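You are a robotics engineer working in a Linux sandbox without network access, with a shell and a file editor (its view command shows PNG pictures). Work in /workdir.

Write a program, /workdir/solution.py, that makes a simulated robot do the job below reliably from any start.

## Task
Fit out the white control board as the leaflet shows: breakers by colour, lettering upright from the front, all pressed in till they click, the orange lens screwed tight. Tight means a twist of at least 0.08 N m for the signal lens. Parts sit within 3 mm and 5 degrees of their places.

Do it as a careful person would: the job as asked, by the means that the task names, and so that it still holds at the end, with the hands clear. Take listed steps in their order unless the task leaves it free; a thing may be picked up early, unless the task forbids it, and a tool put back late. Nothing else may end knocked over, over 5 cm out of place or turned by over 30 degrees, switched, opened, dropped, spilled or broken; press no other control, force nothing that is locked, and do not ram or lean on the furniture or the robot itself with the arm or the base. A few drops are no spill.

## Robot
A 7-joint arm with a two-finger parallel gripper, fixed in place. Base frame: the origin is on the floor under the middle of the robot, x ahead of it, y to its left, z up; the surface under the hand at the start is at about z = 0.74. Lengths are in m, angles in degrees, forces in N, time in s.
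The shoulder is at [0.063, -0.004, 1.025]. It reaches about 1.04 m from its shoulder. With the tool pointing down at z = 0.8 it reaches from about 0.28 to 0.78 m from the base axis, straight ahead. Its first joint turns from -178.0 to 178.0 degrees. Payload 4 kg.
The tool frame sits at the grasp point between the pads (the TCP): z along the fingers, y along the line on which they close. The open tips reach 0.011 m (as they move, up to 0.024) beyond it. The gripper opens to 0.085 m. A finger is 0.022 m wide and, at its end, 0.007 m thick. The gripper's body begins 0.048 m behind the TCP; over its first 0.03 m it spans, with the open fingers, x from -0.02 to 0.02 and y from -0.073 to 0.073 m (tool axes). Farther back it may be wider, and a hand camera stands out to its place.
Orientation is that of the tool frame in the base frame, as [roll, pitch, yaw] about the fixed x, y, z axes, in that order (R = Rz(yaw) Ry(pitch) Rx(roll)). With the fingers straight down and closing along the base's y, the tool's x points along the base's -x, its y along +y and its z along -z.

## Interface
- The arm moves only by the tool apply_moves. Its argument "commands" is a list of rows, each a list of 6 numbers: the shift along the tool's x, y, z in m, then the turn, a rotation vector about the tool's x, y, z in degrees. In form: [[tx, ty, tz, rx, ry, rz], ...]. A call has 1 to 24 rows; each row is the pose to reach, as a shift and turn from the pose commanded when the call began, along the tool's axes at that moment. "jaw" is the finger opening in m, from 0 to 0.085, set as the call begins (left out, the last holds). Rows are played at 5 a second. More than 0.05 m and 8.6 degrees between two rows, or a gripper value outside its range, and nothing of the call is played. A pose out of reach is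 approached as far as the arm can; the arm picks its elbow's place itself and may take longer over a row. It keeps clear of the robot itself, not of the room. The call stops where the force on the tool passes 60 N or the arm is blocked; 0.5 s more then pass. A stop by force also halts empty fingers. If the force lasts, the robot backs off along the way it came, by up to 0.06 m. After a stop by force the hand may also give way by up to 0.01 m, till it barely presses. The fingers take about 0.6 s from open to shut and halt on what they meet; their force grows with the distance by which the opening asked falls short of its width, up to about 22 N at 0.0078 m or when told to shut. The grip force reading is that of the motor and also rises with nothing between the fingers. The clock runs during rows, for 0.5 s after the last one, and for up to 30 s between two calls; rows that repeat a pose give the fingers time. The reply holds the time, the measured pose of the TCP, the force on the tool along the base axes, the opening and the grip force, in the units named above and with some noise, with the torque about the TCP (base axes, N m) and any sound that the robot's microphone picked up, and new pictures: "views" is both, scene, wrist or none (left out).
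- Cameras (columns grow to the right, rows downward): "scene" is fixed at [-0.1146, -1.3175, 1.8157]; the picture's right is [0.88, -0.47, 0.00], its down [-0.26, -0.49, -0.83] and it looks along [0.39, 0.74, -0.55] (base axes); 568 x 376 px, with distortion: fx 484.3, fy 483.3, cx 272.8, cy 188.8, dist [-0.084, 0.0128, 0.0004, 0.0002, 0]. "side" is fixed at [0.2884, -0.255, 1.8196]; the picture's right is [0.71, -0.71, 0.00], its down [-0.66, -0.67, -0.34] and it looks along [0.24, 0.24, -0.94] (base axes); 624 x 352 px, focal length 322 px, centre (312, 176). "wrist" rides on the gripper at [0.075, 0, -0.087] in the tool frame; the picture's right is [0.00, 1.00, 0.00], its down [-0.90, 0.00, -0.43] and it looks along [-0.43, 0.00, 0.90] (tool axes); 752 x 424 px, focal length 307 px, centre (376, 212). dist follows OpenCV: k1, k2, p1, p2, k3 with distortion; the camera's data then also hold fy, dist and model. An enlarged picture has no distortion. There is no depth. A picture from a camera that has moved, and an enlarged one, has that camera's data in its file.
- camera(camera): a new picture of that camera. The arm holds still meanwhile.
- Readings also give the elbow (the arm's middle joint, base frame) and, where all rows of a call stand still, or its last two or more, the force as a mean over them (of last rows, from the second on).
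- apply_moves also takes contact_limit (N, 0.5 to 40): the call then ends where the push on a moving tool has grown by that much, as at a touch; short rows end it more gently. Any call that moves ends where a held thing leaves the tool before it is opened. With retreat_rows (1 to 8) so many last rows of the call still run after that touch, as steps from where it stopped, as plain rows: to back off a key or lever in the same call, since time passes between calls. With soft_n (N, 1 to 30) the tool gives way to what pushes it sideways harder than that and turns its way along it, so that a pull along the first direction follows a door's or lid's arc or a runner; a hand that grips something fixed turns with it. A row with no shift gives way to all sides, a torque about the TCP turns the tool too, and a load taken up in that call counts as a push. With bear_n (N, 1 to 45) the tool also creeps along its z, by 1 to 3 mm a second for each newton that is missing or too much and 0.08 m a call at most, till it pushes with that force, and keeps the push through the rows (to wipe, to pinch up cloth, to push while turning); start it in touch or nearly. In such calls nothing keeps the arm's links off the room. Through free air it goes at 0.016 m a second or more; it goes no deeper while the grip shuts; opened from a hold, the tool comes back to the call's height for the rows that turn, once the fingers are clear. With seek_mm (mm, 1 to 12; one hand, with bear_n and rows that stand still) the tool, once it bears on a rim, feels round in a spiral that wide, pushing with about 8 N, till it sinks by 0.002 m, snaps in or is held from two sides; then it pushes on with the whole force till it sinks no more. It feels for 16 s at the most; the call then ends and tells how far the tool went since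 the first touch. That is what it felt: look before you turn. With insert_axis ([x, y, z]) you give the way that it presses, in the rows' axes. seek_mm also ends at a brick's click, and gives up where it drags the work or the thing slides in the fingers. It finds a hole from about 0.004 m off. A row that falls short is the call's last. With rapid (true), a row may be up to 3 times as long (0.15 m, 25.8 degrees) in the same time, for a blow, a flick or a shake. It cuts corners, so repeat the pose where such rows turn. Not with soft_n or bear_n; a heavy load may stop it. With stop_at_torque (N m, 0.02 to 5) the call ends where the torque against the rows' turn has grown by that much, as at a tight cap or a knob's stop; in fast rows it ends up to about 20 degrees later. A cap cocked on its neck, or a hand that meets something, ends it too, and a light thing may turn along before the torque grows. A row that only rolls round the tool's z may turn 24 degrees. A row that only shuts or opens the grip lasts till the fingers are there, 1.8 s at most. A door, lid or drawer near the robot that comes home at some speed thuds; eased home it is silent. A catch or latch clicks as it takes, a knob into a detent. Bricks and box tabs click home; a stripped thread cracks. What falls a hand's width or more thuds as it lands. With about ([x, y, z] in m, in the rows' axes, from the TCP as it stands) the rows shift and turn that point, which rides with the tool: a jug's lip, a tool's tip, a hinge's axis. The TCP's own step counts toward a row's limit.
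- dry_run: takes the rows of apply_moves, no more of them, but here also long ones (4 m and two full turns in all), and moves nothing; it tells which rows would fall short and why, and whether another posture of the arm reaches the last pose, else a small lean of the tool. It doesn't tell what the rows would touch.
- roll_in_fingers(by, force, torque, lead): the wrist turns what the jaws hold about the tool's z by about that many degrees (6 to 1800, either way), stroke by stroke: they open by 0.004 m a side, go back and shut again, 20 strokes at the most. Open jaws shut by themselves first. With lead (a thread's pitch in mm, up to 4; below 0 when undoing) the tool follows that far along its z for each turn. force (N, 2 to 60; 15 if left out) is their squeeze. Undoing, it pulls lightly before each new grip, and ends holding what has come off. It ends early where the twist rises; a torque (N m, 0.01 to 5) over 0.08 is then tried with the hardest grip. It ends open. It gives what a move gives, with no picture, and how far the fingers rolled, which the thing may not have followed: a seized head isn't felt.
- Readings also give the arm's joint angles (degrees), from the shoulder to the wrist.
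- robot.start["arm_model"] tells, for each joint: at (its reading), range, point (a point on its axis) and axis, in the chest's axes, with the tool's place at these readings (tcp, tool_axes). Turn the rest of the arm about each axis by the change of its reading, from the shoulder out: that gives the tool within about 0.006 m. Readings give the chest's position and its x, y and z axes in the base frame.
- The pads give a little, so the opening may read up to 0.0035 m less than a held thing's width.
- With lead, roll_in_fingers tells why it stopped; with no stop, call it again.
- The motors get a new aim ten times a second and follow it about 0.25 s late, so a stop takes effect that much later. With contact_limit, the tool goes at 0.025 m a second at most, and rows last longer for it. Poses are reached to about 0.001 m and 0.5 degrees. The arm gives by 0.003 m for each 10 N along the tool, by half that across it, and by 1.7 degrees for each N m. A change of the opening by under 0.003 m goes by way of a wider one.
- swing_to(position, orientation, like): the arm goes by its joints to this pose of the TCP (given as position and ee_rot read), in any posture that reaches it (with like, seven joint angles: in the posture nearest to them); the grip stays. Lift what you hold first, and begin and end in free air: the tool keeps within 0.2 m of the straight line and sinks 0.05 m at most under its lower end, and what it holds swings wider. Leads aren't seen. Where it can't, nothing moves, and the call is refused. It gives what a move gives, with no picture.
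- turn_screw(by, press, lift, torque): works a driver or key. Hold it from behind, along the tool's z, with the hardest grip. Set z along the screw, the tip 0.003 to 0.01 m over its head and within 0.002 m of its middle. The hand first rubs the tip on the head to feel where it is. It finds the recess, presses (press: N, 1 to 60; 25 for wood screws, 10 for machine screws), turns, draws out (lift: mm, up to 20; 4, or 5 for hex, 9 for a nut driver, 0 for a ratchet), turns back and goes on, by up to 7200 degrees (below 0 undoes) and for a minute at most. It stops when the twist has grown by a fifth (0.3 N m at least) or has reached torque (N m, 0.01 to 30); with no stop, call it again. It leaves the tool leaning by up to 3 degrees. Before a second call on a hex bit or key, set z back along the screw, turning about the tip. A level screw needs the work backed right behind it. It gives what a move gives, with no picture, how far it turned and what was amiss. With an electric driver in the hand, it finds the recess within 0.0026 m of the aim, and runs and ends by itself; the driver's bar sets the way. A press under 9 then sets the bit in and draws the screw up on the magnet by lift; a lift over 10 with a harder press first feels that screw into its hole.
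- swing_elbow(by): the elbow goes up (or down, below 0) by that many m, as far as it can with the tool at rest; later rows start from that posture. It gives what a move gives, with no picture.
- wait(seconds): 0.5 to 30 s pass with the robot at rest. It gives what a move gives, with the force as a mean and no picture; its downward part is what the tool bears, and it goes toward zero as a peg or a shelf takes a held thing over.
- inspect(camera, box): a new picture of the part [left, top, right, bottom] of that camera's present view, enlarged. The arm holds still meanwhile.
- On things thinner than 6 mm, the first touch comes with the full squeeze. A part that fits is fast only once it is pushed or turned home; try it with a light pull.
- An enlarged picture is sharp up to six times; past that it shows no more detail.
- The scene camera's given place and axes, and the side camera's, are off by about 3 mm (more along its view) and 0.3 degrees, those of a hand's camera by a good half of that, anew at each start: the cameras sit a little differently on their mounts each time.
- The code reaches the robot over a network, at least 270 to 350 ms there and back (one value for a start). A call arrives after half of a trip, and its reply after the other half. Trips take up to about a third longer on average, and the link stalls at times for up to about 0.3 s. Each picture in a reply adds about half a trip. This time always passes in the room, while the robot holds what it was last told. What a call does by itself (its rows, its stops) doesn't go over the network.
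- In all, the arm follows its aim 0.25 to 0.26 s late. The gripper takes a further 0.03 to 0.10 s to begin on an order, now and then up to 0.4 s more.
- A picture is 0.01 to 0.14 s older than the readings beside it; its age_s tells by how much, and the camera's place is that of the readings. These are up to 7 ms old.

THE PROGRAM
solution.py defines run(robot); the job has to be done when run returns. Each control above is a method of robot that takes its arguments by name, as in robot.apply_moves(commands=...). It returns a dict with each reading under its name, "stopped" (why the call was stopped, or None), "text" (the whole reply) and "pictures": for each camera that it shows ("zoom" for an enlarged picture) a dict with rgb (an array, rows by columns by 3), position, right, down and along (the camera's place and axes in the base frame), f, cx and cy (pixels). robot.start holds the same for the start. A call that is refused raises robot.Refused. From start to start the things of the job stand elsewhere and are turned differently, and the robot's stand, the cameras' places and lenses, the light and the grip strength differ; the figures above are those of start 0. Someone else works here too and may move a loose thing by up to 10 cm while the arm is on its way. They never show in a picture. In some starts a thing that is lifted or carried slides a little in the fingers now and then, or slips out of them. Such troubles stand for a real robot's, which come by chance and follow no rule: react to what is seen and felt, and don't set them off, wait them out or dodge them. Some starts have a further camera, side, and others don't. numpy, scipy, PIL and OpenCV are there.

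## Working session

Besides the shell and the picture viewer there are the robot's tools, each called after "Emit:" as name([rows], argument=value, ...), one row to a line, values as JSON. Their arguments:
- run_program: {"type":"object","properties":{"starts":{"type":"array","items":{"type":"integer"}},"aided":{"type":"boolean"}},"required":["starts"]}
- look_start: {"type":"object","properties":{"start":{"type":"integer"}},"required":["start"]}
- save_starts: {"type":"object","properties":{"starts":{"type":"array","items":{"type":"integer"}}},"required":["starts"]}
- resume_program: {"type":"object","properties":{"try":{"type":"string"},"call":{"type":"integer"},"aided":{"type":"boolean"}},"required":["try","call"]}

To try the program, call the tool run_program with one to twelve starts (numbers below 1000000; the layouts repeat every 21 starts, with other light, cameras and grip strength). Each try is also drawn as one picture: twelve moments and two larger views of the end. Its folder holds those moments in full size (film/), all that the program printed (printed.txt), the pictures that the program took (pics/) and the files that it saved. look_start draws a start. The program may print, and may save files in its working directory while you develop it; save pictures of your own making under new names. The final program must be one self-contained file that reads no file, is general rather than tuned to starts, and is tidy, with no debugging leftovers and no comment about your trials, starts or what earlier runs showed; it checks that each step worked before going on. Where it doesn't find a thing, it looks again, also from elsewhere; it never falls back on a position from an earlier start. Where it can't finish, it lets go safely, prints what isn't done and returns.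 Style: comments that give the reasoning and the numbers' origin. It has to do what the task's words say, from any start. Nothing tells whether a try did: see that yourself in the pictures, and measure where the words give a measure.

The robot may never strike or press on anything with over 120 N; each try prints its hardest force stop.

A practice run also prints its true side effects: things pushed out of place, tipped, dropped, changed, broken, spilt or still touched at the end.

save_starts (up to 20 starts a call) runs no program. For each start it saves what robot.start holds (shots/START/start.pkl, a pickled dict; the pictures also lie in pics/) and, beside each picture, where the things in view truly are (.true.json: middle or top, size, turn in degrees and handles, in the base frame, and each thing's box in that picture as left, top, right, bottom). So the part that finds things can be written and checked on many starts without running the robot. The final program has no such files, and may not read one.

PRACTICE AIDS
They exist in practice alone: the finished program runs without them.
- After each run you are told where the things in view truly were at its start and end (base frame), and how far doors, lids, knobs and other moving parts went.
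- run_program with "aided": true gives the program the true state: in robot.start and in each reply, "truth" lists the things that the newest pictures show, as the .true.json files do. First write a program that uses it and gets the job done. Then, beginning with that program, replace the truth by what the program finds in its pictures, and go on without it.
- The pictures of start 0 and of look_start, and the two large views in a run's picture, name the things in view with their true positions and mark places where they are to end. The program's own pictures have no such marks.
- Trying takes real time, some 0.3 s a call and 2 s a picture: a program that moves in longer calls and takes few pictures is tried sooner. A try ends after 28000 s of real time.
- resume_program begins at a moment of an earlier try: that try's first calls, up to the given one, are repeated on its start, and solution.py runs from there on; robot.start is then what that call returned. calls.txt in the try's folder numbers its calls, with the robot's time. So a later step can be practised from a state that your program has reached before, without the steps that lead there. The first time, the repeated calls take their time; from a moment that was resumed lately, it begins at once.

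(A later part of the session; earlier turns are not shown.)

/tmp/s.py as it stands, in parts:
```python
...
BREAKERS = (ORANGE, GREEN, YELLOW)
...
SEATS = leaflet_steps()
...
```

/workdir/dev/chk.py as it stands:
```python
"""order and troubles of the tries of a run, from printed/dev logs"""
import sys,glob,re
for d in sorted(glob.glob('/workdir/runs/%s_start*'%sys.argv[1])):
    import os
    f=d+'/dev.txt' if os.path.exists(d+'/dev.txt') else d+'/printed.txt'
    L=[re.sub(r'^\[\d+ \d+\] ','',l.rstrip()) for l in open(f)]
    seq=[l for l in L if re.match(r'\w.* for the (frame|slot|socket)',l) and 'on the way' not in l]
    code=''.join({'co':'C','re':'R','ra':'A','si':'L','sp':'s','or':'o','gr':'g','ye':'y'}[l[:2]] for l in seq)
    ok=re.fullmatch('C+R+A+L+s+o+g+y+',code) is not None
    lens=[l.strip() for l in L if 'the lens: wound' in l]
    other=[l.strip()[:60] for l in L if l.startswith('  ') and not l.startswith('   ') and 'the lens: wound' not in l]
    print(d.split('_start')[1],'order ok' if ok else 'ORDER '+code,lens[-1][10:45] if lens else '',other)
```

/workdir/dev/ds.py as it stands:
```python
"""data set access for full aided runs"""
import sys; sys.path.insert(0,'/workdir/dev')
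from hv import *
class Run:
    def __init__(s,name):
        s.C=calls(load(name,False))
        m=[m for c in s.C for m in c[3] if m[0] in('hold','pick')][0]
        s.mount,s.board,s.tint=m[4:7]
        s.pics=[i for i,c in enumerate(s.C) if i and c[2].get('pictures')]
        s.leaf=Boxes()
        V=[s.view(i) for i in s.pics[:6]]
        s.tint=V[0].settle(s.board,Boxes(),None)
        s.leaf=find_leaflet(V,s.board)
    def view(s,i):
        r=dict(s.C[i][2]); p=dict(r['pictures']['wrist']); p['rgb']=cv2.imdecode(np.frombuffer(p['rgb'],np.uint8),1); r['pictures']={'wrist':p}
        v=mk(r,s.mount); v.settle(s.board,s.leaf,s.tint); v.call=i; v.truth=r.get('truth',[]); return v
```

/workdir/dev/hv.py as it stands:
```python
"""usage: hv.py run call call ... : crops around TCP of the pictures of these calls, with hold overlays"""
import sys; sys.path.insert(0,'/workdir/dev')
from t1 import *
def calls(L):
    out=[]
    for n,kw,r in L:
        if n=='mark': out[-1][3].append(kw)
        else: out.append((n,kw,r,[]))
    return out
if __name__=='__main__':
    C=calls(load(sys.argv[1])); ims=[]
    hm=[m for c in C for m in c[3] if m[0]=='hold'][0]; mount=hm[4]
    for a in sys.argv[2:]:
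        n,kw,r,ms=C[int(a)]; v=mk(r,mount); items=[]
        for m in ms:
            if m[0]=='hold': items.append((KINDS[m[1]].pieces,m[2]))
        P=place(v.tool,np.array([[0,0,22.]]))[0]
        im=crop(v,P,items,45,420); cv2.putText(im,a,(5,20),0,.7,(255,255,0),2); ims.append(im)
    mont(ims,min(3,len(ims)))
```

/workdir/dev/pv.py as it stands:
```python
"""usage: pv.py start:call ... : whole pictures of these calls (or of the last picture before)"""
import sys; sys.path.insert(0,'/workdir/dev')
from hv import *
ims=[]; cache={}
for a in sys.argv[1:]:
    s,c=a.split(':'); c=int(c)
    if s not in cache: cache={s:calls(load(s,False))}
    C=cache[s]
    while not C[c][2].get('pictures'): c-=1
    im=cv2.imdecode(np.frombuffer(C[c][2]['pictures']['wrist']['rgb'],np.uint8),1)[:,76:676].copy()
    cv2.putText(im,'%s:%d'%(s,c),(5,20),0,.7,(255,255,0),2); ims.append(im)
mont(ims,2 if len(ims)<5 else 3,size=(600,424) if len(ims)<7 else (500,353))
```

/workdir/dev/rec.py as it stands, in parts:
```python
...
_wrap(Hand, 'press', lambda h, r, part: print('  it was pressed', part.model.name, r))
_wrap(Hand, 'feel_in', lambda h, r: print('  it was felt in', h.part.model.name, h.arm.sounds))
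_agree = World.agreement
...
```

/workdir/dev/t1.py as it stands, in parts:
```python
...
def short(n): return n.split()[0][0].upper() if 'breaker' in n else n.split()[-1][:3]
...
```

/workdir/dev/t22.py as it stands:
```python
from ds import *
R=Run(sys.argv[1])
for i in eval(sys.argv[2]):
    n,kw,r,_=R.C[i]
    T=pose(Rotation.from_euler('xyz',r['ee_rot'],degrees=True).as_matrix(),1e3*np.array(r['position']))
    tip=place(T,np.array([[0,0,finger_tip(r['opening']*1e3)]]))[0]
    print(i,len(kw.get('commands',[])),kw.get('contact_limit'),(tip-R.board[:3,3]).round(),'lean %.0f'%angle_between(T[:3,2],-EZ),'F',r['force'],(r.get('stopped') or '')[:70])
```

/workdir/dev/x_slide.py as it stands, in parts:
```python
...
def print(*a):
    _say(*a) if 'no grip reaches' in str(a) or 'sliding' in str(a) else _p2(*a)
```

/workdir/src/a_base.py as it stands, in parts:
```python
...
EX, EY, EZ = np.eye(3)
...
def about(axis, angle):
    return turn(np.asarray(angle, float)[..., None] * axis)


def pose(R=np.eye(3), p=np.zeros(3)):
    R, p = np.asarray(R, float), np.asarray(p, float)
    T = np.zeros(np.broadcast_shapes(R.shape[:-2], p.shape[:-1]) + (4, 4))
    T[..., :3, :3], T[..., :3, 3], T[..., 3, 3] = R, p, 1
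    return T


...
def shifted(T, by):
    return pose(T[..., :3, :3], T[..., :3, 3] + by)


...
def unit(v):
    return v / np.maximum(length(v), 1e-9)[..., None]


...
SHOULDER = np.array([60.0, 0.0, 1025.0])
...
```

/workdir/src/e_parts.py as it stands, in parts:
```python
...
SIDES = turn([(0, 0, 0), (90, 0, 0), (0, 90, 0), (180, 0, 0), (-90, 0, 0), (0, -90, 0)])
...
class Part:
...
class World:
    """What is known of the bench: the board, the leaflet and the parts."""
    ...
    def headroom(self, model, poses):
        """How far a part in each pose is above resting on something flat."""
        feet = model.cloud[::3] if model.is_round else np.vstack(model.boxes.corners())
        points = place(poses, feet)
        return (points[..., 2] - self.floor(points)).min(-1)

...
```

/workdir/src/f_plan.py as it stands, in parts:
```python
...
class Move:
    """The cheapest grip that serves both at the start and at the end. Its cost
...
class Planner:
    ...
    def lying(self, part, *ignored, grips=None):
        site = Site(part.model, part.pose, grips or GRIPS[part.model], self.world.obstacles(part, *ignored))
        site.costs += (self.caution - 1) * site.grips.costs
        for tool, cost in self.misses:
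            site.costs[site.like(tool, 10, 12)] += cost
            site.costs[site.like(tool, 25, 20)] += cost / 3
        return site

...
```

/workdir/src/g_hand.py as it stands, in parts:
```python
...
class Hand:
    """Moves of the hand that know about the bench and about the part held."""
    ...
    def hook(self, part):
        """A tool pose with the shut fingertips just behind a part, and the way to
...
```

Emit:
run_program(starts=[129,95,96,118,98,120,121,101,102,103,104,105], aided=false)

```text
start 129: the program ran to its end; ended at 697 s after 298 calls; force stops 0; side effects: none; picture: runs/026_start129/film.png
truly, at the start (base frame, m): orange breaker middle [0.512, 0.445, 0.77], turned -90.0 degrees; green breaker middle [0.512, -0.065, 0.77], turned -90.0 degrees; yellow breaker middle [0.512, 0.565, 0.77], turned -90.0 degrees; orange breaker middle [0.512, -0.105, 0.77], turned -90.0 degrees; orange breaker middle [0.512, 0.528, 0.771], turned -90.0 degrees; yellow breaker middle [0.512, -0.145, 0.77], turned -90.0 degrees; green breaker middle [0.505, 0.506, 0.763], turned 90.0 degrees; orange breaker middle [0.512, -0.025, 0.77], turned -90.0 degrees; speed controller middle [0.421, 0.209, 0.752], turned 93.0 degrees; speed controller middle [0.604, 0.552, 0.763], turned -14.0 degrees; speed controller middle [0.628, -0.218, 0.752], turned -176.0 degrees; speed controller middle [0.417, 0.06, 0.752], turned -99.0 degrees; robot computer middle [0.515, 0.653, 0.758], turned -49.0 degrees; voltage regulator middle [0.429, -0.016, 0.75], turned 78.0 degrees; robot radio middle [0.764, -0.124, 0.761], turned 57.0 degrees; signal lens middle [0.685, -0.157, 0.77], turned -160.0 degrees
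truly, at the end (base frame, m): orange breaker middle [0.61, 0.249, 0.791], turned -90.0 degrees; green breaker middle [0.55, 0.197, 0.791], turned -90.0 degrees; yellow breaker middle [0.55, 0.223, 0.791], turned -90.0 degrees; orange breaker middle [0.55, 0.249, 0.791], turned -90.0 degrees; orange breaker middle [0.55, 0.171, 0.791], turned -90.0 degrees; yellow breaker middle [0.61, 0.197, 0.791], turned -90.0 degrees; green breaker middle [0.61, 0.223, 0.791], turned 90.0 degrees; orange breaker middle [0.61, 0.171, 0.791], turned -90.0 degrees; speed controller middle [0.546, 0.332, 0.772], turned 90.0 degrees; speed controller middle [0.612, 0.332, 0.772], turned -90.0 degrees; speed controller middle [0.546, 0.088, 0.772], turned -90.0 degrees; speed controller middle [0.612, 0.088, 0.772], turned -90.0 degrees; robot computer middle [0.706, 0.332, 0.772], turned -90.0 degrees; voltage regulator middle [0.706, 0.242, 0.77], turned -90.0 degrees; robot radio middle [0.706, 0.158, 0.77], turned -90.0 degrees; signal lens middle [0.706, 0.067, 0.79], turned 10.0 degrees
  trouble: the fingers shut to 45 mm, not 56
  sliding the computer
  trouble: no grip reaches it
All 16 parts are in.
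calls 299 sim 697 real 1008 cpu 51

start 95: the program ran to its end; ended at 593 s after 252 calls; force stops 0; side effects: none; picture: runs/026_start95/film.png
truly, at the start (base frame, m): orange breaker middle [0.512, 0.345, 0.77], turned -90.0 degrees; green breaker middle [0.512, -0.165, 0.77], turned -90.0 degrees; yellow breaker middle [0.512, 0.465, 0.77], turned -90.0 degrees; orange breaker middle [0.512, -0.205, 0.77], turned -90.0 degrees; orange breaker middle [0.512, 0.425, 0.77], turned -90.0 degrees; yellow breaker middle [0.512, -0.245, 0.77], turned -90.0 degrees; green breaker middle [0.512, 0.385, 0.77], turned -90.0 degrees; orange breaker middle [0.512, -0.125, 0.77], turned -90.0 degrees; speed controller middle [0.741, 0.471, 0.763], turned 165.0 degrees; speed controller middle [0.52, 0.519, 0.761], turned 21.0 degrees; speed controller middle [0.413, -0.235, 0.752], turned 54.0 degrees; speed controller middle [0.614, -0.286, 0.763], turned 20.0 degrees; robot computer middle [0.601, 0.38, 0.763], turned 157.0 degrees; voltage regulator middle [0.797, -0.294, 0.75], turned -107.0 degrees; robot radio middle [0.777, -0.192, 0.76], turned 160.0 degrees; signal lens middle [0.695, -0.264, 0.77], turned -43.0 degrees
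truly, at the end (base frame, m): orange breaker middle [0.61, 0.149, 0.791], turned -90.0 degrees; green breaker middle [0.55, 0.097, 0.791], turned -90.0 degrees; yellow breaker middle [0.55, 0.123, 0.791], turned -90.0 degrees; orange breaker middle [0.55, 0.071, 0.791], turned -90.0 degrees; orange breaker middle [0.55, 0.149, 0.791], turned -90.0 degrees; yellow breaker middle [0.61, 0.097, 0.791], turned -90.0 degrees; green breaker middle [0.61, 0.123, 0.791], turned -90.0 degrees; orange breaker middle [0.61, 0.071, 0.791], turned -90.0 degrees; speed controller middle [0.612, 0.232, 0.772], turned 90.0 degrees; speed controller middle [0.546, 0.232, 0.772], turned 90.0 degrees; speed controller middle [0.546, -0.012, 0.772], turned 90.0 degrees; speed controller middle [0.612, -0.012, 0.772], turned 90.0 degrees; robot computer middle [0.706, 0.232, 0.772], turned -90.0 degrees; voltage regulator middle [0.706, 0.142, 0.77], turned -90.0 degrees; robot radio middle [0.706, 0.058, 0.77], turned -90.0 degrees; signal lens middle [0.706, -0.033, 0.79], turned -97.0 degrees
All 16 parts are in.
calls 253 sim 593 real 913 cpu 42

start 96: the program ran to its end; ended at 607 s after 274 calls; force stops 0; side effects: none; picture: runs/026_start96/film.png
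truly, at the start (base frame, m): orange breaker middle [0.512, 0.095, 0.77], turned -90.0 degrees; green breaker middle [0.512, -0.415, 0.77], turned -90.0 degrees; yellow breaker middle [0.512, 0.215, 0.77], turned -90.0 degrees; orange breaker middle [0.512, -0.455, 0.77], turned -90.0 degrees; orange breaker middle [0.457, 0.198, 0.75], turned 177.0 degrees; yellow breaker middle [0.512, -0.495, 0.77], turned -90.0 degrees; green breaker middle [0.512, 0.135, 0.77], turned -90.0 degrees; orange breaker middle [0.512, -0.375, 0.77], turned -90.0 degrees; speed controller middle [0.505, 0.299, 0.752], turned 47.0 degrees; speed controller middle [0.59, 0.296, 0.758], turned 71.0 degrees; speed controller middle [0.417, -0.258, 0.752], turned -58.0 degrees; speed controller middle [0.766, -0.416, 0.763], turned 120.0 degrees; robot computer middle [0.763, 0.178, 0.763], turned 35.0 degrees; voltage regulator middle [0.597, -0.405, 0.761], turned -150.0 degrees; robot radio middle [0.434, -0.343, 0.756], turned -13.0 degrees; signal lens middle [0.63, -0.499, 0.77], turned 152.0 degrees
truly, at the end (base frame, m): orange breaker middle [0.61, -0.101, 0.791], turned -90.0 degrees; green breaker middle [0.55, -0.153, 0.791], turned -90.0 degrees; yellow breaker middle [0.55, -0.127, 0.791], turned -90.0 degrees; orange breaker middle [0.55, -0.101, 0.791], turned -90.0 degrees; orange breaker middle [0.55, -0.179, 0.791], turned -90.0 degrees; yellow breaker middle [0.61, -0.153, 0.791], turned -90.0 degrees; green breaker middle [0.61, -0.127, 0.791], turned -90.0 degrees; orange breaker middle [0.61, -0.179, 0.791], turned -90.0 degrees; speed controller middle [0.546, -0.018, 0.772], turned 90.0 degrees; speed controller middle [0.546, -0.262, 0.772], turned 90.0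 degrees; speed controller middle [0.612, -0.018, 0.772], turned -90.0 degrees; speed controller middle [0.612, -0.262, 0.772], turned 90.0 degrees; robot computer middle [0.706, -0.019, 0.772], turned -90.0 degrees; voltage regulator middle [0.706, -0.109, 0.77], turned -90.0 degrees; robot radio middle [0.706, -0.193, 0.77], turned -90.0 degrees; signal lens middle [0.706, -0.284, 0.79], turned -117.0 degrees
All 16 parts are in.
calls 275 sim 606 real 902 cpu 42

start 118: the program ran to its end; ended at 671 s after 293 calls; force stops 0; side effects: none; picture: runs/026_start118/film.png
truly, at the start (base frame, m): orange breaker middle [0.512, 0.245, 0.77], turned -90.0 degrees; green breaker middle [0.512, -0.265, 0.77], turned -90.0 degrees; yellow breaker middle [0.512, 0.365, 0.77], turned -90.0 degrees; orange breaker middle [0.512, -0.305, 0.77], turned -90.0 degrees; orange breaker middle [0.512, 0.325, 0.77], turned -90.0 degrees; yellow breaker middle [0.531, -0.413, 0.745], turned -141.0 degrees; green breaker middle [0.512, 0.285, 0.77], turned -90.0 degrees; orange breaker middle [0.512, -0.225, 0.77], turned -90.0 degrees; speed controller middle [0.447, 0.375, 0.759], turned 55.0 degrees; speed controller middle [0.62, 0.372, 0.763], turned 10.0 degrees; speed controller middle [0.416, -0.136, 0.752], turned 143.0 degrees; speed controller middle [0.587, -0.435, 0.752], turned 106.0 degrees; robot computer middle [0.768, 0.307, 0.763], turned 105.0 degrees; voltage regulator middle [0.682, -0.218, 0.761], turned 133.0 degrees; robot radio middle [0.485, -0.433, 0.75], turned 127.0 degrees; signal lens middle [0.64, -0.345, 0.77], turned -90.0 degrees
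truly, at the end (base frame, m): orange breaker middle [0.61, 0.049, 0.791], turned -90.0 degrees; green breaker middle [0.55, -0.003, 0.791], turned -90.0 degrees; yellow breaker middle [0.61, -0.003, 0.791], turned -90.0 degrees; orange breaker middle [0.55, -0.029, 0.791], turned -90.0 degrees; orange breaker middle [0.55, 0.049, 0.791], turned -90.0 degrees; yellow breaker middle [0.55, 0.023, 0.791], turned -90.0 degrees; green breaker middle [0.61, 0.023, 0.791], turned -90.0 degrees; orange breaker middle [0.61, -0.029, 0.791], turned -90.0 degrees; speed controller middle [0.546, 0.132, 0.772], turned 90.0 degrees; speed controller middle [0.612, 0.132, 0.772], turned 90.0 degrees; speed controller middle [0.612, -0.112, 0.772], turned 90.0 degrees; speed controller middle [0.546, -0.112, 0.772], turned 90.0 degrees; robot computer middle [0.706, 0.132, 0.772], turned -90.0 degrees; voltage regulator middle [0.706, 0.042, 0.77], turned -90.0 degrees; robot radio middle [0.706, -0.042, 0.77], turned -90.0 degrees; signal lens middle [0.706, -0.133, 0.79], turned 94.0 degrees
  trouble: the fingers shut to 22 mm, not 34
All 16 parts are in.
calls 294 sim 671 real 1012 cpu 60

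start 98: the program ran to its end; ended at 587 s after 260 calls; force stops 0; side effects: none; picture: runs/026_start98/film.png
truly, at the start (base frame, m): orange breaker middle [0.495, 0.305, 0.756], turned -106.0 degrees; green breaker middle [0.512, -0.165, 0.77], turned -90.0 degrees; yellow breaker middle [0.512, 0.465, 0.77], turned -90.0 degrees; orange breaker middle [0.512, -0.205, 0.77], turned -90.0 degrees; orange breaker middle [0.512, 0.425, 0.77], turned -90.0 degrees; yellow breaker middle [0.512, -0.245, 0.77], turned -90.0 degrees; green breaker middle [0.512, 0.385, 0.77], turned -90.0 degrees; orange breaker middle [0.512, -0.125, 0.77], turned -90.0 degrees; speed controller middle [0.725, 0.475, 0.763], turned 122.0 degrees; speed controller middle [0.422, 0.155, 0.752], turned 92.0 degrees; speed controller middle [0.649, -0.126, 0.763], turned -135.0 degrees; speed controller middle [0.67, -0.32, 0.758], turned 103.0 degrees; robot computer middle [0.607, 0.519, 0.761], turned 160.0 degrees; voltage regulator middle [0.818, -0.142, 0.75], turned -22.0 degrees; robot radio middle [0.419, -0.139, 0.75], turned -27.0 degrees; signal lens middle [0.64, -0.245, 0.77], turned -90.0 degrees
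truly, at the end (base frame, m): orange breaker middle [0.55, 0.071, 0.791], turned 90.0 degrees; green breaker middle [0.55, 0.097, 0.791], turned -90.0 degrees; yellow breaker middle [0.55, 0.123, 0.791], turned -90.0 degrees; orange breaker middle [0.61, 0.071, 0.791], turned -90.0 degrees; orange breaker middle [0.55, 0.149, 0.791], turned -90.0 degrees; yellow breaker middle [0.61, 0.097, 0.791], turned -90.0 degrees; green breaker middle [0.61, 0.123, 0.791], turned -90.0 degrees; orange breaker middle [0.61, 0.149, 0.791], turned -90.0 degrees; speed controller middle [0.546, 0.232, 0.772], turned 90.0 degrees; speed controller middle [0.612, 0.232, 0.772], turned 90.0 degrees; speed controller middle [0.612, -0.012, 0.772], turned -90.0 degrees; speed controller middle [0.546, -0.012, 0.772], turned 90.0 degrees; robot computer middle [0.706, 0.232, 0.772], turned -90.0 degrees; voltage regulator middle [0.706, 0.142, 0.77], turned -90.0 degrees; robot radio middle [0.706, 0.058, 0.77], turned -90.0 degrees; signal lens middle [0.706, -0.033, 0.79], turned 81.0 degrees
All 16 parts are in.
calls 261 sim 586 real 914 cpu 47

start 120: the program ran to its end; ended at 654 s after 294 calls; force stops 0; side effects: none; picture: runs/026_start120/film.png
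truly, at the start (base frame, m): orange breaker middle [0.512, 0.145, 0.77], turned -90.0 degrees; green breaker middle [0.512, -0.368, 0.771], turned -90.0 degrees; yellow breaker middle [0.512, 0.265, 0.77], turned -90.0 degrees; orange breaker middle [0.512, -0.405, 0.77], turned -90.0 degrees; orange breaker middle [0.512, 0.225, 0.77], turned -90.0 degrees; yellow breaker middle [0.512, -0.445, 0.77], turned -90.0 degrees; green breaker middle [0.512, 0.185, 0.77], turned -90.0 degrees; orange breaker middle [0.517, -0.346, 0.763], turned -90.0 degrees; speed controller middle [0.619, 0.147, 0.763], turned 84.0 degrees; speed controller middle [0.521, 0.324, 0.758], turned -180.0 degrees; speed controller middle [0.445, -0.511, 0.752], turned -4.0 degrees; speed controller middle [0.692, -0.486, 0.763], turned 81.0 degrees; robot computer middle [0.744, 0.258, 0.763], turned -141.0 degrees; voltage regulator middle [0.812, -0.458, 0.75], turned 106.0 degrees; robot radio middle [0.773, -0.357, 0.761], turned -53.0 degrees; signal lens middle [0.623, -0.43, 0.77], turned 68.0 degrees
truly, at the end (base frame, m): orange breaker middle [0.61, -0.051, 0.791], turned -90.0 degrees; green breaker middle [0.61, -0.077, 0.791], turned -90.0 degrees; yellow breaker middle [0.55, -0.077, 0.791], turned -90.0 degrees; orange breaker middle [0.61, -0.129, 0.791], turned -90.0 degrees; orange breaker middle [0.55, -0.051, 0.791], turned -90.0 degrees; yellow breaker middle [0.61, -0.103, 0.791], turned -90.0 degrees; green breaker middle [0.55, -0.103, 0.791], turned -91.0 degrees; orange breaker middle [0.55, -0.129, 0.791], turned -90.0 degrees; speed controller middle [0.612, 0.032, 0.772], turned 90.0 degrees; speed controller middle [0.546, 0.032, 0.772], turned -90.0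 degrees; speed controller middle [0.546, -0.212, 0.772], turned -90.0 degrees; speed controller middle [0.612, -0.212, 0.772], turned 90.0 degrees; robot computer middle [0.706, 0.032, 0.772], turned -90.0 degrees; voltage regulator middle [0.706, -0.058, 0.77], turned -90.0 degrees; robot radio middle [0.706, -0.142, 0.77], turned -90.0 degrees; signal lens middle [0.706, -0.233, 0.79], turned -149.0 degrees
  trouble: the orange breaker is not where it was
All 16 parts are in.
calls 295 sim 653 real 948 cpu 53

start 121: the program ran to its end; ended at 686 s after 294 calls; force stops 0; side effects: none; picture: runs/026_start121/film.png
truly, at the start (base frame, m): orange breaker middle [0.512, 0.345, 0.77], turned -90.0 degrees; green breaker middle [0.512, -0.165, 0.77], turned -90.0 degrees; yellow breaker middle [0.549, 0.457, 0.756], turned 176.0 degrees; orange breaker middle [0.512, -0.205, 0.77], turned -90.0 degrees; orange breaker middle [0.512, 0.425, 0.77], turned -90.0 degrees; yellow breaker middle [0.512, -0.245, 0.77], turned -90.0 degrees; green breaker middle [0.512, 0.385, 0.77], turned -90.0 degrees; orange breaker middle [0.512, -0.125, 0.77], turned -90.0 degrees; speed controller middle [0.643, 0.499, 0.763], turned -140.0 degrees; speed controller middle [0.596, 0.366, 0.763], turned -68.0 degrees; speed controller middle [0.428, 0.015, 0.752], turned -44.0 degrees; speed controller middle [0.524, -0.326, 0.758], turned -105.0 degrees; robot computer middle [0.748, 0.394, 0.763], turned -45.0 degrees; voltage regulator middle [0.424, -0.128, 0.75], turned 87.0 degrees; robot radio middle [0.607, -0.333, 0.75], turned 148.0 degrees; signal lens middle [0.716, -0.25, 0.77], turned 92.0 degrees
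truly, at the end (base frame, m): orange breaker middle [0.61, 0.149, 0.791], turned -90.0 degrees; green breaker middle [0.55, 0.097, 0.791], turned -90.0 degrees; yellow breaker middle [0.55, 0.123, 0.791], turned 90.0 degrees; orange breaker middle [0.55, 0.071, 0.791], turned -90.0 degrees; orange breaker middle [0.55, 0.149, 0.791], turned -90.0 degrees; yellow breaker middle [0.61, 0.097, 0.791], turned -90.0 degrees; green breaker middle [0.61, 0.123, 0.791], turned -90.0 degrees; orange breaker middle [0.61, 0.071, 0.791], turned -90.0 degrees; speed controller middle [0.546, 0.232, 0.772], turned -90.0 degrees; speed controller middle [0.612, 0.232, 0.772], turned -90.0 degrees; speed controller middle [0.612, -0.012, 0.772], turned -90.0 degrees; speed controller middle [0.546, -0.012, 0.772], turned -90.0 degrees; robot computer middle [0.706, 0.232, 0.772], turned -90.0 degrees; voltage regulator middle [0.706, 0.142, 0.77], turned -90.0 degrees; robot radio middle [0.706, 0.058, 0.77], turned -90.0 degrees; signal lens middle [0.706, -0.033, 0.79], turned -88.0 degrees
All 16 parts are in.
calls 295 sim 685 real 1038 cpu 58

start 101: the program ran to its end; ended at 581 s after 250 calls; force stops 0; side effects: none; picture: runs/026_start101/film.png
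truly, at the start (base frame, m): orange breaker middle [0.512, 0.245, 0.77], turned -90.0 degrees; green breaker middle [0.512, -0.265, 0.77], turned -90.0 degrees; yellow breaker middle [0.512, 0.365, 0.77], turned -90.0 degrees; orange breaker middle [0.512, -0.305, 0.77], turned -90.0 degrees; orange breaker middle [0.512, 0.325, 0.77], turned -90.0 degrees; yellow breaker middle [0.512, -0.345, 0.77], turned -90.0 degrees; green breaker middle [0.512, 0.285, 0.77], turned -90.0 degrees; orange breaker middle [0.512, -0.225, 0.77], turned -90.0 degrees; speed controller middle [0.663, 0.326, 0.763], turned -174.0 degrees; speed controller middle [0.413, 0.247, 0.752], turned -92.0 degrees; speed controller middle [0.465, -0.409, 0.759], turned 115.0 degrees; speed controller middle [0.713, -0.267, 0.763], turned -174.0 degrees; robot computer middle [0.759, 0.291, 0.763], turned 10.0 degrees; voltage regulator middle [0.555, -0.431, 0.75], turned 65.0 degrees; robot radio middle [0.811, -0.294, 0.75], turned -22.0 degrees; signal lens middle [0.693, -0.336, 0.77], turned -66.0 degrees
truly, at the end (base frame, m): orange breaker middle [0.61, 0.049, 0.791], turned -90.0 degrees; green breaker middle [0.55, -0.003, 0.791], turned -90.0 degrees; yellow breaker middle [0.55, 0.023, 0.791], turned -90.0 degrees; orange breaker middle [0.55, -0.029, 0.791], turned -90.0 degrees; orange breaker middle [0.55, 0.049, 0.791], turned -90.0 degrees; yellow breaker middle [0.61, -0.003, 0.791], turned -90.0 degrees; green breaker middle [0.61, 0.023, 0.791], turned -90.0 degrees; orange breaker middle [0.61, -0.029, 0.791], turned -90.0 degrees; speed controller middle [0.612, 0.132, 0.772], turned -90.0 degrees; speed controller middle [0.546, 0.132, 0.772], turned -90.0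 degrees; speed controller middle [0.546, -0.112, 0.772], turned 90.0 degrees; speed controller middle [0.612, -0.112, 0.772], turned -90.0 degrees; robot computer middle [0.706, 0.132, 0.772], turned -90.0 degrees; voltage regulator middle [0.706, 0.042, 0.77], turned -90.0 degrees; robot radio middle [0.706, -0.042, 0.77], turned -90.0 degrees; signal lens middle [0.706, -0.133, 0.79], turned 125.0 degrees
  trouble: stopped in row 8: the held thing left the tool; the commanded pose is now the m
All 16 parts are in.
calls 251 sim 581 real 877 cpu 41

start 102: the program ran to its end; ended at 566 s after 247 calls; force stops 0; side effects: none; picture: runs/026_start102/film.png
truly, at the start (base frame, m): orange breaker middle [0.415, 0.168, 0.745], turned -175.0 degrees; green breaker middle [0.512, -0.365, 0.77], turned -90.0 degrees; yellow breaker middle [0.512, 0.265, 0.77], turned -90.0 degrees; orange breaker middle [0.512, -0.405, 0.77], turned -90.0 degrees; orange breaker middle [0.512, 0.225, 0.77], turned -90.0 degrees; yellow breaker middle [0.512, -0.445, 0.77], turned -90.0 degrees; green breaker middle [0.512, 0.185, 0.77], turned -90.0 degrees; orange breaker middle [0.512, -0.325, 0.77], turned -90.0 degrees; speed controller middle [0.58, 0.17, 0.763], turned -86.0 degrees; speed controller middle [0.612, 0.289, 0.763], turned -12.0 degrees; speed controller middle [0.42, -0.379, 0.752], turned 91.0 degrees; speed controller middle [0.569, -0.349, 0.763], turned 65.0 degrees; robot computer middle [0.718, 0.213, 0.763], turned 5.0 degrees; voltage regulator middle [0.751, -0.417, 0.761], turned 45.0 degrees; robot radio middle [0.529, -0.53, 0.756], turned -127.0 degrees; signal lens middle [0.64, -0.445, 0.77], turned -90.0 degrees
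truly, at the end (base frame, m): orange breaker middle [0.55, -0.129, 0.791], turned 90.0 degrees; green breaker middle [0.55, -0.103, 0.791], turned -90.0 degrees; yellow breaker middle [0.55, -0.077, 0.791], turned -90.0 degrees; orange breaker middle [0.61, -0.129, 0.791], turned -90.0 degrees; orange breaker middle [0.55, -0.051, 0.791], turned -90.0 degrees; yellow breaker middle [0.61, -0.103, 0.791], turned -90.0 degrees; green breaker middle [0.61, -0.077, 0.791], turned -90.0 degrees; orange breaker middle [0.61, -0.051, 0.791], turned -90.0 degrees; speed controller middle [0.612, 0.032, 0.772], turned -90.0 degrees; speed controller middle [0.546, 0.032, 0.772], turned -90.0 degrees; speed controller middle [0.546, -0.212, 0.772], turned 90.0 degrees; speed controller middle [0.612, -0.212, 0.772], turned 90.0 degrees; robot computer middle [0.706, 0.032, 0.772], turned -90.0 degrees; voltage regulator middle [0.706, -0.058, 0.77], turned -90.0 degrees; robot radio middle [0.706, -0.142, 0.77], turned -90.0 degrees; signal lens middle [0.706, -0.233, 0.79], turned 32.0 degrees
All 16 parts are in.
calls 248 sim 566 real 870 cpu 46

start 103: the program ran to its end; ended at 614 s after 269 calls; force stops 0; side effects: none; picture: runs/026_start103/film.png
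truly, at the start (base frame, m): orange breaker middle [0.512, 0.145, 0.77], turned -90.0 degrees; green breaker middle [0.512, -0.365, 0.77], turned -90.0 degrees; yellow breaker middle [0.512, 0.265, 0.77], turned -90.0 degrees; orange breaker middle [0.512, -0.405, 0.77], turned -90.0 degrees; orange breaker middle [0.512, 0.225, 0.77], turned -90.0 degrees; yellow breaker middle [0.512, -0.445, 0.77], turned -90.0 degrees; green breaker middle [0.512, 0.185, 0.77], turned -90.0 degrees; orange breaker middle [0.512, -0.325, 0.77], turned -90.0 degrees; speed controller middle [0.702, 0.287, 0.763], turned -144.0 degrees; speed controller middle [0.436, 0.185, 0.752], turned -59.0 degrees; speed controller middle [0.711, -0.519, 0.758], turned 35.0 degrees; speed controller middle [0.534, -0.544, 0.752], turned -49.0 degrees; robot computer middle [0.591, 0.297, 0.763], turned 32.0 degrees; voltage regulator middle [0.789, -0.372, 0.75], turned 88.0 degrees; robot radio middle [0.638, -0.325, 0.761], turned 91.0 degrees; signal lens middle [0.64, -0.445, 0.77], turned -90.0 degrees
truly, at the end (base frame, m): orange breaker middle [0.61, -0.051, 0.791], turned -90.0 degrees; green breaker middle [0.55, -0.103, 0.791], turned -90.0 degrees; yellow breaker middle [0.55, -0.077, 0.791], turned -90.0 degrees; orange breaker middle [0.55, -0.129, 0.791], turned -90.0 degrees; orange breaker middle [0.55, -0.051, 0.791], turned -90.0 degrees; yellow breaker middle [0.61, -0.103, 0.791], turned -90.0 degrees; green breaker middle [0.61, -0.077, 0.791], turned -90.0 degrees; orange breaker middle [0.61, -0.129, 0.791], turned -90.0 degrees; speed controller middle [0.546, 0.032, 0.772], turned -90.0 degrees; speed controller middle [0.612, 0.032, 0.772], turned -90.0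 degrees; speed controller middle [0.546, -0.212, 0.772], turned -90.0 degrees; speed controller middle [0.612, -0.212, 0.772], turned -90.0 degrees; robot computer middle [0.706, 0.032, 0.772], turned -90.0 degrees; voltage regulator middle [0.706, -0.058, 0.77], turned -90.0 degrees; robot radio middle [0.706, -0.142, 0.77], turned -90.0 degrees; signal lens middle [0.706, -0.233, 0.79], turned -85.0 degrees
All 16 parts are in.
calls 270 sim 614 real 945 cpu 40

start 104: the program ran to its end; ended at 674 s after 291 calls; force stops 0; side effects: none; picture: runs/026_start104/film.png
truly, at the start (base frame, m): orange breaker middle [0.519, 0.165, 0.756], turned 126.0 degrees; green breaker middle [0.512, -0.315, 0.77], turned -90.0 degrees; yellow breaker middle [0.512, 0.315, 0.77], turned -90.0 degrees; orange breaker middle [0.512, -0.355, 0.77], turned -90.0 degrees; orange breaker middle [0.512, 0.275, 0.77], turned -90.0 degrees; yellow breaker middle [0.512, -0.395, 0.77], turned -90.0 degrees; green breaker middle [0.512, 0.235, 0.77], turned -90.0 degrees; orange breaker middle [0.512, -0.275, 0.77], turned -90.0 degrees; speed controller middle [0.581, 0.353, 0.763], turned 22.0 degrees; speed controller middle [0.7, 0.193, 0.763], turned -69.0 degrees; speed controller middle [0.431, -0.246, 0.752], turned -47.0 degrees; speed controller middle [0.801, -0.356, 0.752], turned -100.0 degrees; robot computer middle [0.422, 0.179, 0.758], turned -42.0 degrees; voltage regulator middle [0.601, -0.465, 0.756], turned 40.0 degrees; robot radio middle [0.792, -0.457, 0.757], turned -75.0 degrees; signal lens middle [0.64, -0.395, 0.77], turned -90.0 degrees
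truly, at the end (base frame, m): orange breaker middle [0.55, -0.079, 0.791], turned -90.0 degrees; green breaker middle [0.55, -0.053, 0.791], turned -90.0 degrees; yellow breaker middle [0.55, -0.027, 0.791], turned -90.0 degrees; orange breaker middle [0.61, -0.079, 0.791], turned -90.0 degrees; orange breaker middle [0.55, -0.001, 0.791], turned -90.0 degrees; yellow breaker middle [0.61, -0.053, 0.791], turned -90.0 degrees; green breaker middle [0.61, -0.027, 0.791], turned -90.0 degrees; orange breaker middle [0.61, -0.001, 0.791], turned -90.0 degrees; speed controller middle [0.546, 0.082, 0.772], turned 90.0 degrees; speed controller middle [0.612, 0.082, 0.772], turned -90.0 degrees; speed controller middle [0.613, -0.162, 0.772], turned -90.0 degrees; speed controller middle [0.547, -0.162, 0.772], turned 90.0 degrees; robot computer middle [0.706, 0.082, 0.772], turned -90.0 degrees; voltage regulator middle [0.706, -0.008, 0.77], turned -89.0 degrees; robot radio middle [0.706, -0.092, 0.77], turned -90.0 degrees; signal lens middle [0.707, -0.183, 0.79], turned -26.0 degrees
All 16 parts are in.
calls 292 sim 674 real 1052 cpu 47

start 105: the program ran to its end; ended at 576 s after 262 calls; force stops 0; side effects: none; picture: runs/026_start105/film.png
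truly, at the start (base frame, m): orange breaker middle [0.512, 0.245, 0.77], turned -90.0 degrees; green breaker middle [0.512, -0.265, 0.77], turned -90.0 degrees; yellow breaker middle [0.512, 0.365, 0.77], turned -90.0 degrees; orange breaker middle [0.512, -0.305, 0.77], turned -90.0 degrees; orange breaker middle [0.512, 0.325, 0.77], turned -90.0 degrees; yellow breaker middle [0.512, -0.345, 0.77], turned -90.0 degrees; green breaker middle [0.512, 0.285, 0.77], turned -90.0 degrees; orange breaker middle [0.512, -0.225, 0.77], turned -90.0 degrees; speed controller middle [0.58, 0.362, 0.763], turned 11.0 degrees; speed controller middle [0.613, 0.283, 0.763], turned -4.0 degrees; speed controller middle [0.665, -0.421, 0.758], turned -79.0 degrees; speed controller middle [0.758, -0.368, 0.763], turned 1.0 degrees; robot computer middle [0.683, 0.381, 0.763], turned -143.0 degrees; voltage regulator middle [0.474, -0.401, 0.757], turned 179.0 degrees; robot radio middle [0.748, -0.265, 0.761], turned -63.0 degrees; signal lens middle [0.665, -0.333, 0.77], turned 16.0 degrees
truly, at the end (base frame, m): orange breaker middle [0.61, 0.049, 0.791], turned -90.0 degrees; green breaker middle [0.55, -0.003, 0.791], turned -90.0 degrees; yellow breaker middle [0.55, 0.023, 0.791], turned -90.0 degrees; orange breaker middle [0.55, -0.029, 0.791], turned -90.0 degrees; orange breaker middle [0.55, 0.049, 0.791], turned -90.0 degrees; yellow breaker middle [0.61, -0.003, 0.791], turned -90.0 degrees; green breaker middle [0.61, 0.023, 0.791], turned -90.0 degrees; orange breaker middle [0.61, -0.029, 0.791], turned -90.0 degrees; speed controller middle [0.546, 0.132, 0.772], turned 90.0 degrees; speed controller middle [0.612, 0.132, 0.772], turned 90.0 degrees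; speed controller middle [0.546, -0.112, 0.772], turned -90.0 degrees; speed controller middle [0.612, -0.112, 0.772], turned -90.0 degrees; robot computer middle [0.706, 0.132, 0.772], turned -90.0 degrees; voltage regulator middle [0.706, 0.042, 0.77], turned -90.0 degrees; robot radio middle [0.706, -0.042, 0.77], turned -90.0 degrees; signal lens middle [0.706, -0.133, 0.79], turned -146.0 degrees
  trouble: the fingers shut to 22 mm, not 34
All 16 parts are in.
calls 263 sim 576 real 872 cpu 40
```

```bash
cd /workdir; python3 dev/chk.py 026 | sed "s/it was felt in/felt/g; s/\['snap'\]/S/g; s/speed controller/con/g; s/ breaker//g; s/trouble: //g" | cut -c1-300; for a in 026_start105 026_start118 024_start88; do echo == $a; grep -B3 -A12 "fingers shut to 2" runs/$a/dev.txt | grep -v "agree" | cut -c1-175 | head -12; done
```

```text
101 order ok wound 720 h 0.4 twist 0.28 True [] ['stopped in row 8: the held thing left the tool; the']
102 order ok wound 721 h 0.9 twist 0.20 True [] ["felt regulator S", "felt orange S"]
103 order ok wound 858 h -1.3 twist 0.23 True [] []
104 order ok wound 848 h -1.8 twist 0.20 True [] ["felt regulator S", "felt con S"]
105 order ok wound 721 h -2.2 twist 0.19 True [] ['the fingers shut to 22 mm, not 34', "felt con S", 'it was pressed orange True']
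118 order ok wound 720 h -0.9 twist 0.24 True [] ['the fingers shut to 22 mm, not 34']
120 order ok wound 722 h -0.2 twist 0.19 True [] ['the orange is not where it was']
121 order ok wound 720 h -0.6 twist 0.29 True [] ["felt regulator S", "felt radio S", 'it was pressed con True', 'it was pressed yellow True']
129 order ok wound 721 h -1.2 twist 0.27 True [] ['the fingers shut to 45 mm, not 56', 'sliding the computer', 'no grip reaches it', "felt computer S", "felt con S"]
95 order ok wound 948 h 1.2 twist 0.16 True [] []
96 order ok wound 721 h -3.5 twist 0.24 True [] ["felt computer S", "felt radio S", "felt con S", "felt orange S", 'it was pressed orange True']
98 order ok wound 719 h 0.5 twist 0.32 True [] ['it stopped 1.5 mm short without a click; lifting it to measu', "felt computer S", "felt con S"]
== 026_start105
[105 271]     at [-0.1 -0.3 -0.2] tilt 0.1 F [ 1.7 -0.4 -1.8] M [-0.15, 0.19, -0.1] ['snap'] stopped in row 6: the force on the tool  lean 22
[109 279]     refit speed controller True [  -0.1   -0.2    0.2   -0.1   -0.1 -180. ] 3 [4.49, 0.94, 0.84, 0.25] at [ -0.2 352.    2.6] tilt 0
[109 279] speed controller for the frame at (-34, 122)
[115 289]   trouble: the fingers shut to 22 mm, not 34
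[117 293]     refit speed controller False [0. 0. 0. 0. 0. 0.] 3 [-0.51, 0.03, 0.79, 0.25] at [ -0.2 352.    2.6] tilt 0
[118 297]     found speed controller [ 21.5 299.1   2.1] tilt 0 2
[119 300]     refit speed controller True [-0.1  0.1  0.2 -0.  -0.   0.1] 3 [4.3, 0.97, 0.82, 0.25] at [ 21.4 299.3   2.3] tilt 0
[119 300] speed controller for the frame at (-34, 122)
[123 308]     picked cost 2.4 w 34/48 lean 0 open 34.1 miss [ 0.9 -0.3  0.3  0.2  0.2  0. ] F [ 0.1  0.1 -0.2] j [ 23.  58. -14.  64.  14.  60. -29.]
[124 312]     hold doubt 0.0 [-0.1  0.  -0.2  0.  -0.3 -0. ] open 34.1 
[130 320]     at [ 0.  -0.2  0.1] tilt 0.2 F [-0.2 -1.2  0.5] M [0.04, 0.09, 0.0] ['snap'] stopped in row 7: the force on the tool  lean 0
[134 330]     refit speed controller True [ 0.   0.2  0.3  0.   0.2 -0. ] 3 [3.06, 0.88, 0.77, 0.0] at [  85.4 -431.4   -3.1] tilt 10
== 026_start118
[116 308]     at [-0.6 -0.   0.2] tilt 0.4 F [ 0.5 -0.9 -3.3] M [-0.02, 0.1, -0.03] ['snap'] stopped in row 6: the force on the tool  lean 0
[120 318]     refit speed controller True [ 0.1  0.  -0.1  0.1 -0.4 -0.3] 3 [2.24, 0.84, 0.87, 0.0] at [-132.5  364.6   -2.1] tilt 12
[120 318] speed controller for the frame at (-34, 122)
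[126 328]   trouble: the fingers shut to 22 mm, not 34
[128 332]     refit speed controller False [0. 0. 0. 0. 0. 0.] 3 [0.01, 0.37, 1.0, 0.25] at [-132.5  364.6   -2.1] tilt 12
[129 336]     found speed controller [-165.3  440.    -8.9] tilt 0 2
[130 340]     refit speed controller True [  0.1   0.1  -0.1   0.   -0.1 179.9] 3 [2.4, 0.9, 0.88, 0.25] at [-165.2  440.1   -9. ] tilt 0
[130 340] speed controller for the frame at (-34, 122)
[134 347]     picked cost 2.4 w 34/48 lean 0 open 34.0 miss [-0.4  0.4  0.3 -0.   0.2 -0.2] F [0.5 0.3 0. ] j [48. 52. -6. 78.  6. 50. 13.]
[135 351]     hold doubt 0.0 [-0.   0.2  0.1  0.1 -0.2 -0.1] open 34.0 
[138 356]     at [ 0.4  0.1 -0. ] tilt 0.1 F [ 0.2 -0.9 -1. ] M [0.08, 0.02, 0.0] ['snap'] stopped in row 9: the force on the tool  lean 0
[141 364]     refit speed controller True [-0.2  0.3  0.2 -0.  -0.  -0.1] 3 [2.64, 0.86, 0.84, 0.25] at [   6.7 -444.9   -8.7] tilt 0
== 024_start88
[116 310]     at [-0.1  0.2 -0.2] tilt 0.4 F [-2.   0.8  5.5] M [0.03, -0.03, 0.01] ['snap'] stopped in row 3: it sank and bears agai lean 0
[120 320]     refit speed controller True [ 0.   0.2 -0.1  0.  -0.  -0. ] 3 [2.79, 0.86, 0.87, 0.25] at [-162.2   37.2   -9. ] tilt 0
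[120 320] speed controller for the frame at (32, -122)
[126 330]   trouble: the fingers shut to 23 mm, not 34
[129 335]     refit speed controller False [0. 0. 0. 0. 0. 0.] 3 [0.42, 0.3, 0.95, 0.25] at [-162.2   37.2   -9. ] tilt 0
[130 341]     found speed controller [-152.2  101.1   -8.6] tilt 0 2
[131 345]     refit speed controller True [  -0.     0.3    0.1    0.     0.2 -180. ] 3 [2.72, 0.91, 0.81, 0.25] at [-152.  -342.7   -8.8] tilt 0
[131 345] speed controller for the frame at (32, -122)
[135 353]     picked cost 2.5 w 34/48 lean 0 open 34.0 miss [-0.3 -0.2  1.2 -0.  -0.3  0. ] F [ 0.3 -0.2  0.2] j [-47.  52.   5.  79.  -5.  50. -39.]
[136 357]     hold doubt 0.0 [-0.   0.2  0.4  0.   0.3 -0. ] open 34.0 
[139 362]     at [-0.4  0.1  0.2] tilt 0.2 F [ 0.  -0.2 -2.3] M [-0.03, -0.12, 0.03] ['snap'] stopped in row 8: the force on the tool  lean 0
[142 370]     refit speed controller True [-0.1  0.  -0.   0.  -0.   0. ] 3 [2.95, 0.91, 0.9, 0.25] at [-152.2  101.1   -8.7] tilt 0
```

```bash
cd /workdir; grep -v "agree\|found" runs/026_start129/dev.txt | head -16 | cut -c1-190; cd dev; python3 t22.py 129 'range(9,17)'; python3 pv.py 129:10 129:18; grep -A3 "computer for the bench" ../runs/026_start121/dev.txt ../runs/026_start118/dev.txt | grep picked | cut -c1-200
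```

```text
[10 63]     refit computer True [ 0.2 -0.4  0.7 -0.1 -1.   0.1] 2 [2.56, 0.78, 0.96, 0.0] at [-64.2 443.2  -1.2] tilt 8
[10 63] computer for the bench at (-170, 300), on the way
[16 73]   trouble: the fingers shut to 45 mm, not 56
[18 76]     refit computer False [0. 0. 0. 0. 0. 0.] 2 [-0.05, 0.08, 0.97, 0.25] at [-64.2 443.2  -1.2] tilt 8
[18 76]     refit green breaker True [ -0.5   1.5  -3.1 -23.    2.6   7.5] 3 [2.35, 0.73, 0.93, 0.0] at [-75.  299.1   6. ] tilt 58
[19 81]     refit orange breaker True [  0.   -2.8   1.2 -14.4  -3.9   0.1] 3 [2.3, 0.82, 1.0, 0.0] at [-67.9 319.1  16. ] tilt 13
[19 81]   sliding the computer
[23 94]   trouble: no grip reaches it
[25 98]     refit computer True [-8.5 -7.8 -0.  -0.   0.  -6.6] 1 [2.38, 0.6, 0.97, 0.25] at [-56.7 522.8  -7. ] tilt 0
[26 102]     refit computer True [-0.   0.1  0.1  0.   0.   0. ] 2 [2.23, 0.68, 0.96, 0.25] at [-56.8 522.9  -6.9] tilt 0
[34 132]     refit computer True [-0.1 -0.1  0.  -0.1  0.  -0.1] 3 [2.08, 0.65, 0.97, 0.25] at [-56.9 522.8  -6.8] tilt 0
[34 132] computer for the frame at (126, 122)
[38 140]     picked cost 22.7 w 56/70 lean 53 open 57.2 miss [ 1.7  0.4 -1.7  0.1 -0.1  0. ] F [-0.1 -0.7  0.8] j [ 32.  91. -60.  25.  10.  53.  88.]
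[39 145]     hold doubt 0.0 [ 2.5 -0.3 -1.9 -0.4 -0.2  0.3] open 57.2 
[45 154]     at [ 1.2 -2.4  4.4] tilt 0.2 F [ 0.2 -2.1  0.6] M [-0.03, 0.05, 0.01] [] stopped in row 6: the force on the tool  lean 53
[46 160]   it was felt in computer ['snap']
9 24 None [-44. 344. 100.] lean 19 F [-0.3, 0.4, 0.8] 
10 4 None [-53. 399.  90.] lean 22 F [0.1, 0.3, 0.3] 
11 2 None [-55. 416.  55.] lean 22 F [0.2, -0.4, 0.4] 
12 5 6 [-57. 423.  34.] lean 22 F [0.2, -0.3, 0.2] 
13 6 6 [-58. 434.  11.] lean 22 F [-0.6, 0.9, 0.3] 
14 1 None [-58. 438.   1.] lean 22 F [0.1, -0.4, -0.1] 
15 1 None [-58. 434.  11.] lean 22 F [0.3, 0.2, 0.3] 
16 1 None [-57. 424.  34.] lean 22 F [-0.5, 0.2, -2.0] 
../runs/026_start121/dev.txt-[13 70]     picked cost 10.8 w 56/84 lean 30 open 61.8 miss [ 2.4 -0.6 -3.   0.   0.1 -0. ] F [-0.   0.4  2. ] j [ 43.  75.  10.  29.  20.  65. -73.]
../runs/026_start118/dev.txt-[14 73]     picked cost 10.4 w 56/70 lean 17 open 58.0 miss [ 0.   0.3 -0.9  0.2  0.4 -0. ] F [-0.  -0.4  0.6] j [ 11.  77. -31.  26.  16.  70.  85.]
```

View /workdir/m.png

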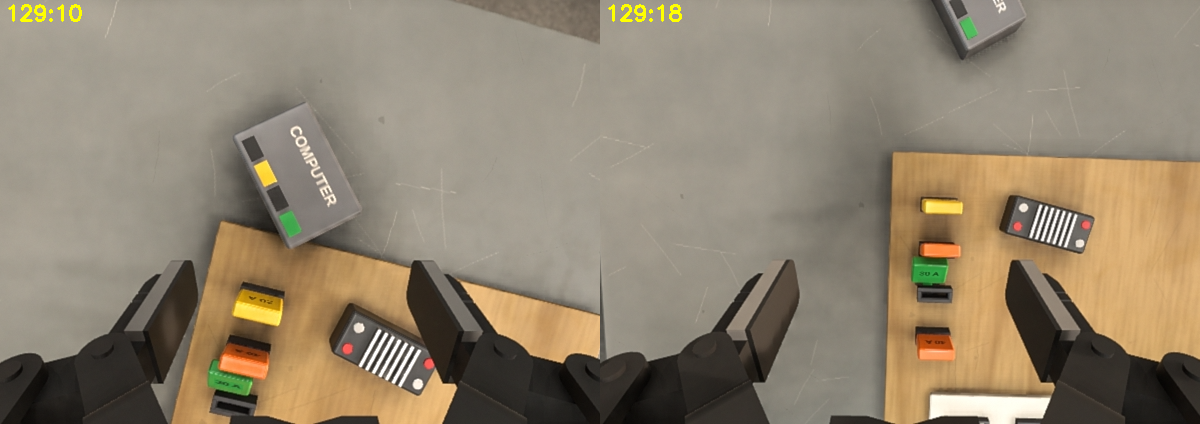

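```bash
cd /workdir/dev; cat > t24.py <<'EOF'
from ds import *
R=Run('026_start129'); rng=np.random.default_rng(0)
for k in eval(sys.argv[1]):
    seat=SEATS[k]; m=seat.model; out=[]
    for d in (820,860,900,930,960,990,1020):
        c=''
        for yaw in range(0,180,30) if not m.is_round else (0,):
            W=World(R.board,R.leaf); b=-25
            T=pose(about(EZ,b+yaw+7)@SIDES[1 if m in BREAKERS else 0],SHOULDER*[1,1,0]+d*about(EZ,b)[:,0]+800*EZ); T=shifted(T,-W.headroom(m,T)*EZ)
            part=Part(m,T,[]); W.parts.append(part); h=Hand(None,W,None,None); s=h.planner.lying(part)
            if Move(part,None,s,s): c+='g'
            else:
                try:
                    tool,way=h.hook(part); v=way@unit((SHOULDER-part.centre)*[1,1,0]); c+='I' if v>.6 else 's' if v>-.3 else 'o'
                except Trouble: c+='-'
        out.append('%d:%s'%(d,c))
    print(short(m.name),*out,flush=True)
EOF
time (OMP_NUM_THREADS=1 python3 t24.py '[0,1,2]' & OMP_NUM_THREADS=1 python3 t24.py '[3,4,8]'; wait)
```

```text
len 820:g 860:g 900:g 930:g 960:g 990:- 1020:-
com 820:gggIgg 860:ggIIgg 900:ggsssg 930:ggsssg 960:gssssg 990:goo-oo 1020:------
con 820:gggggg 860:gggggg 900:gggggg 930:ggggsg 960:gssgsg 990:g-ss-- 1020:------
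reg 820:gggggg 860:gggggg 900:gggggg 930:gggggg 960:gsggsg 990:gsssss 1020:------
O 820:gggggg 860:gggggg 900:gIgggg 930:gsggss 960:ssogso 990:ss--ss 1020:------
rad 820:gggggg 860:gggggg 900:gggggg 930:gggggg 960:gssgsg 990:goss-- 1020:------
real	0m8.549s
user	0m14.123s
sys	0m0.332s
```

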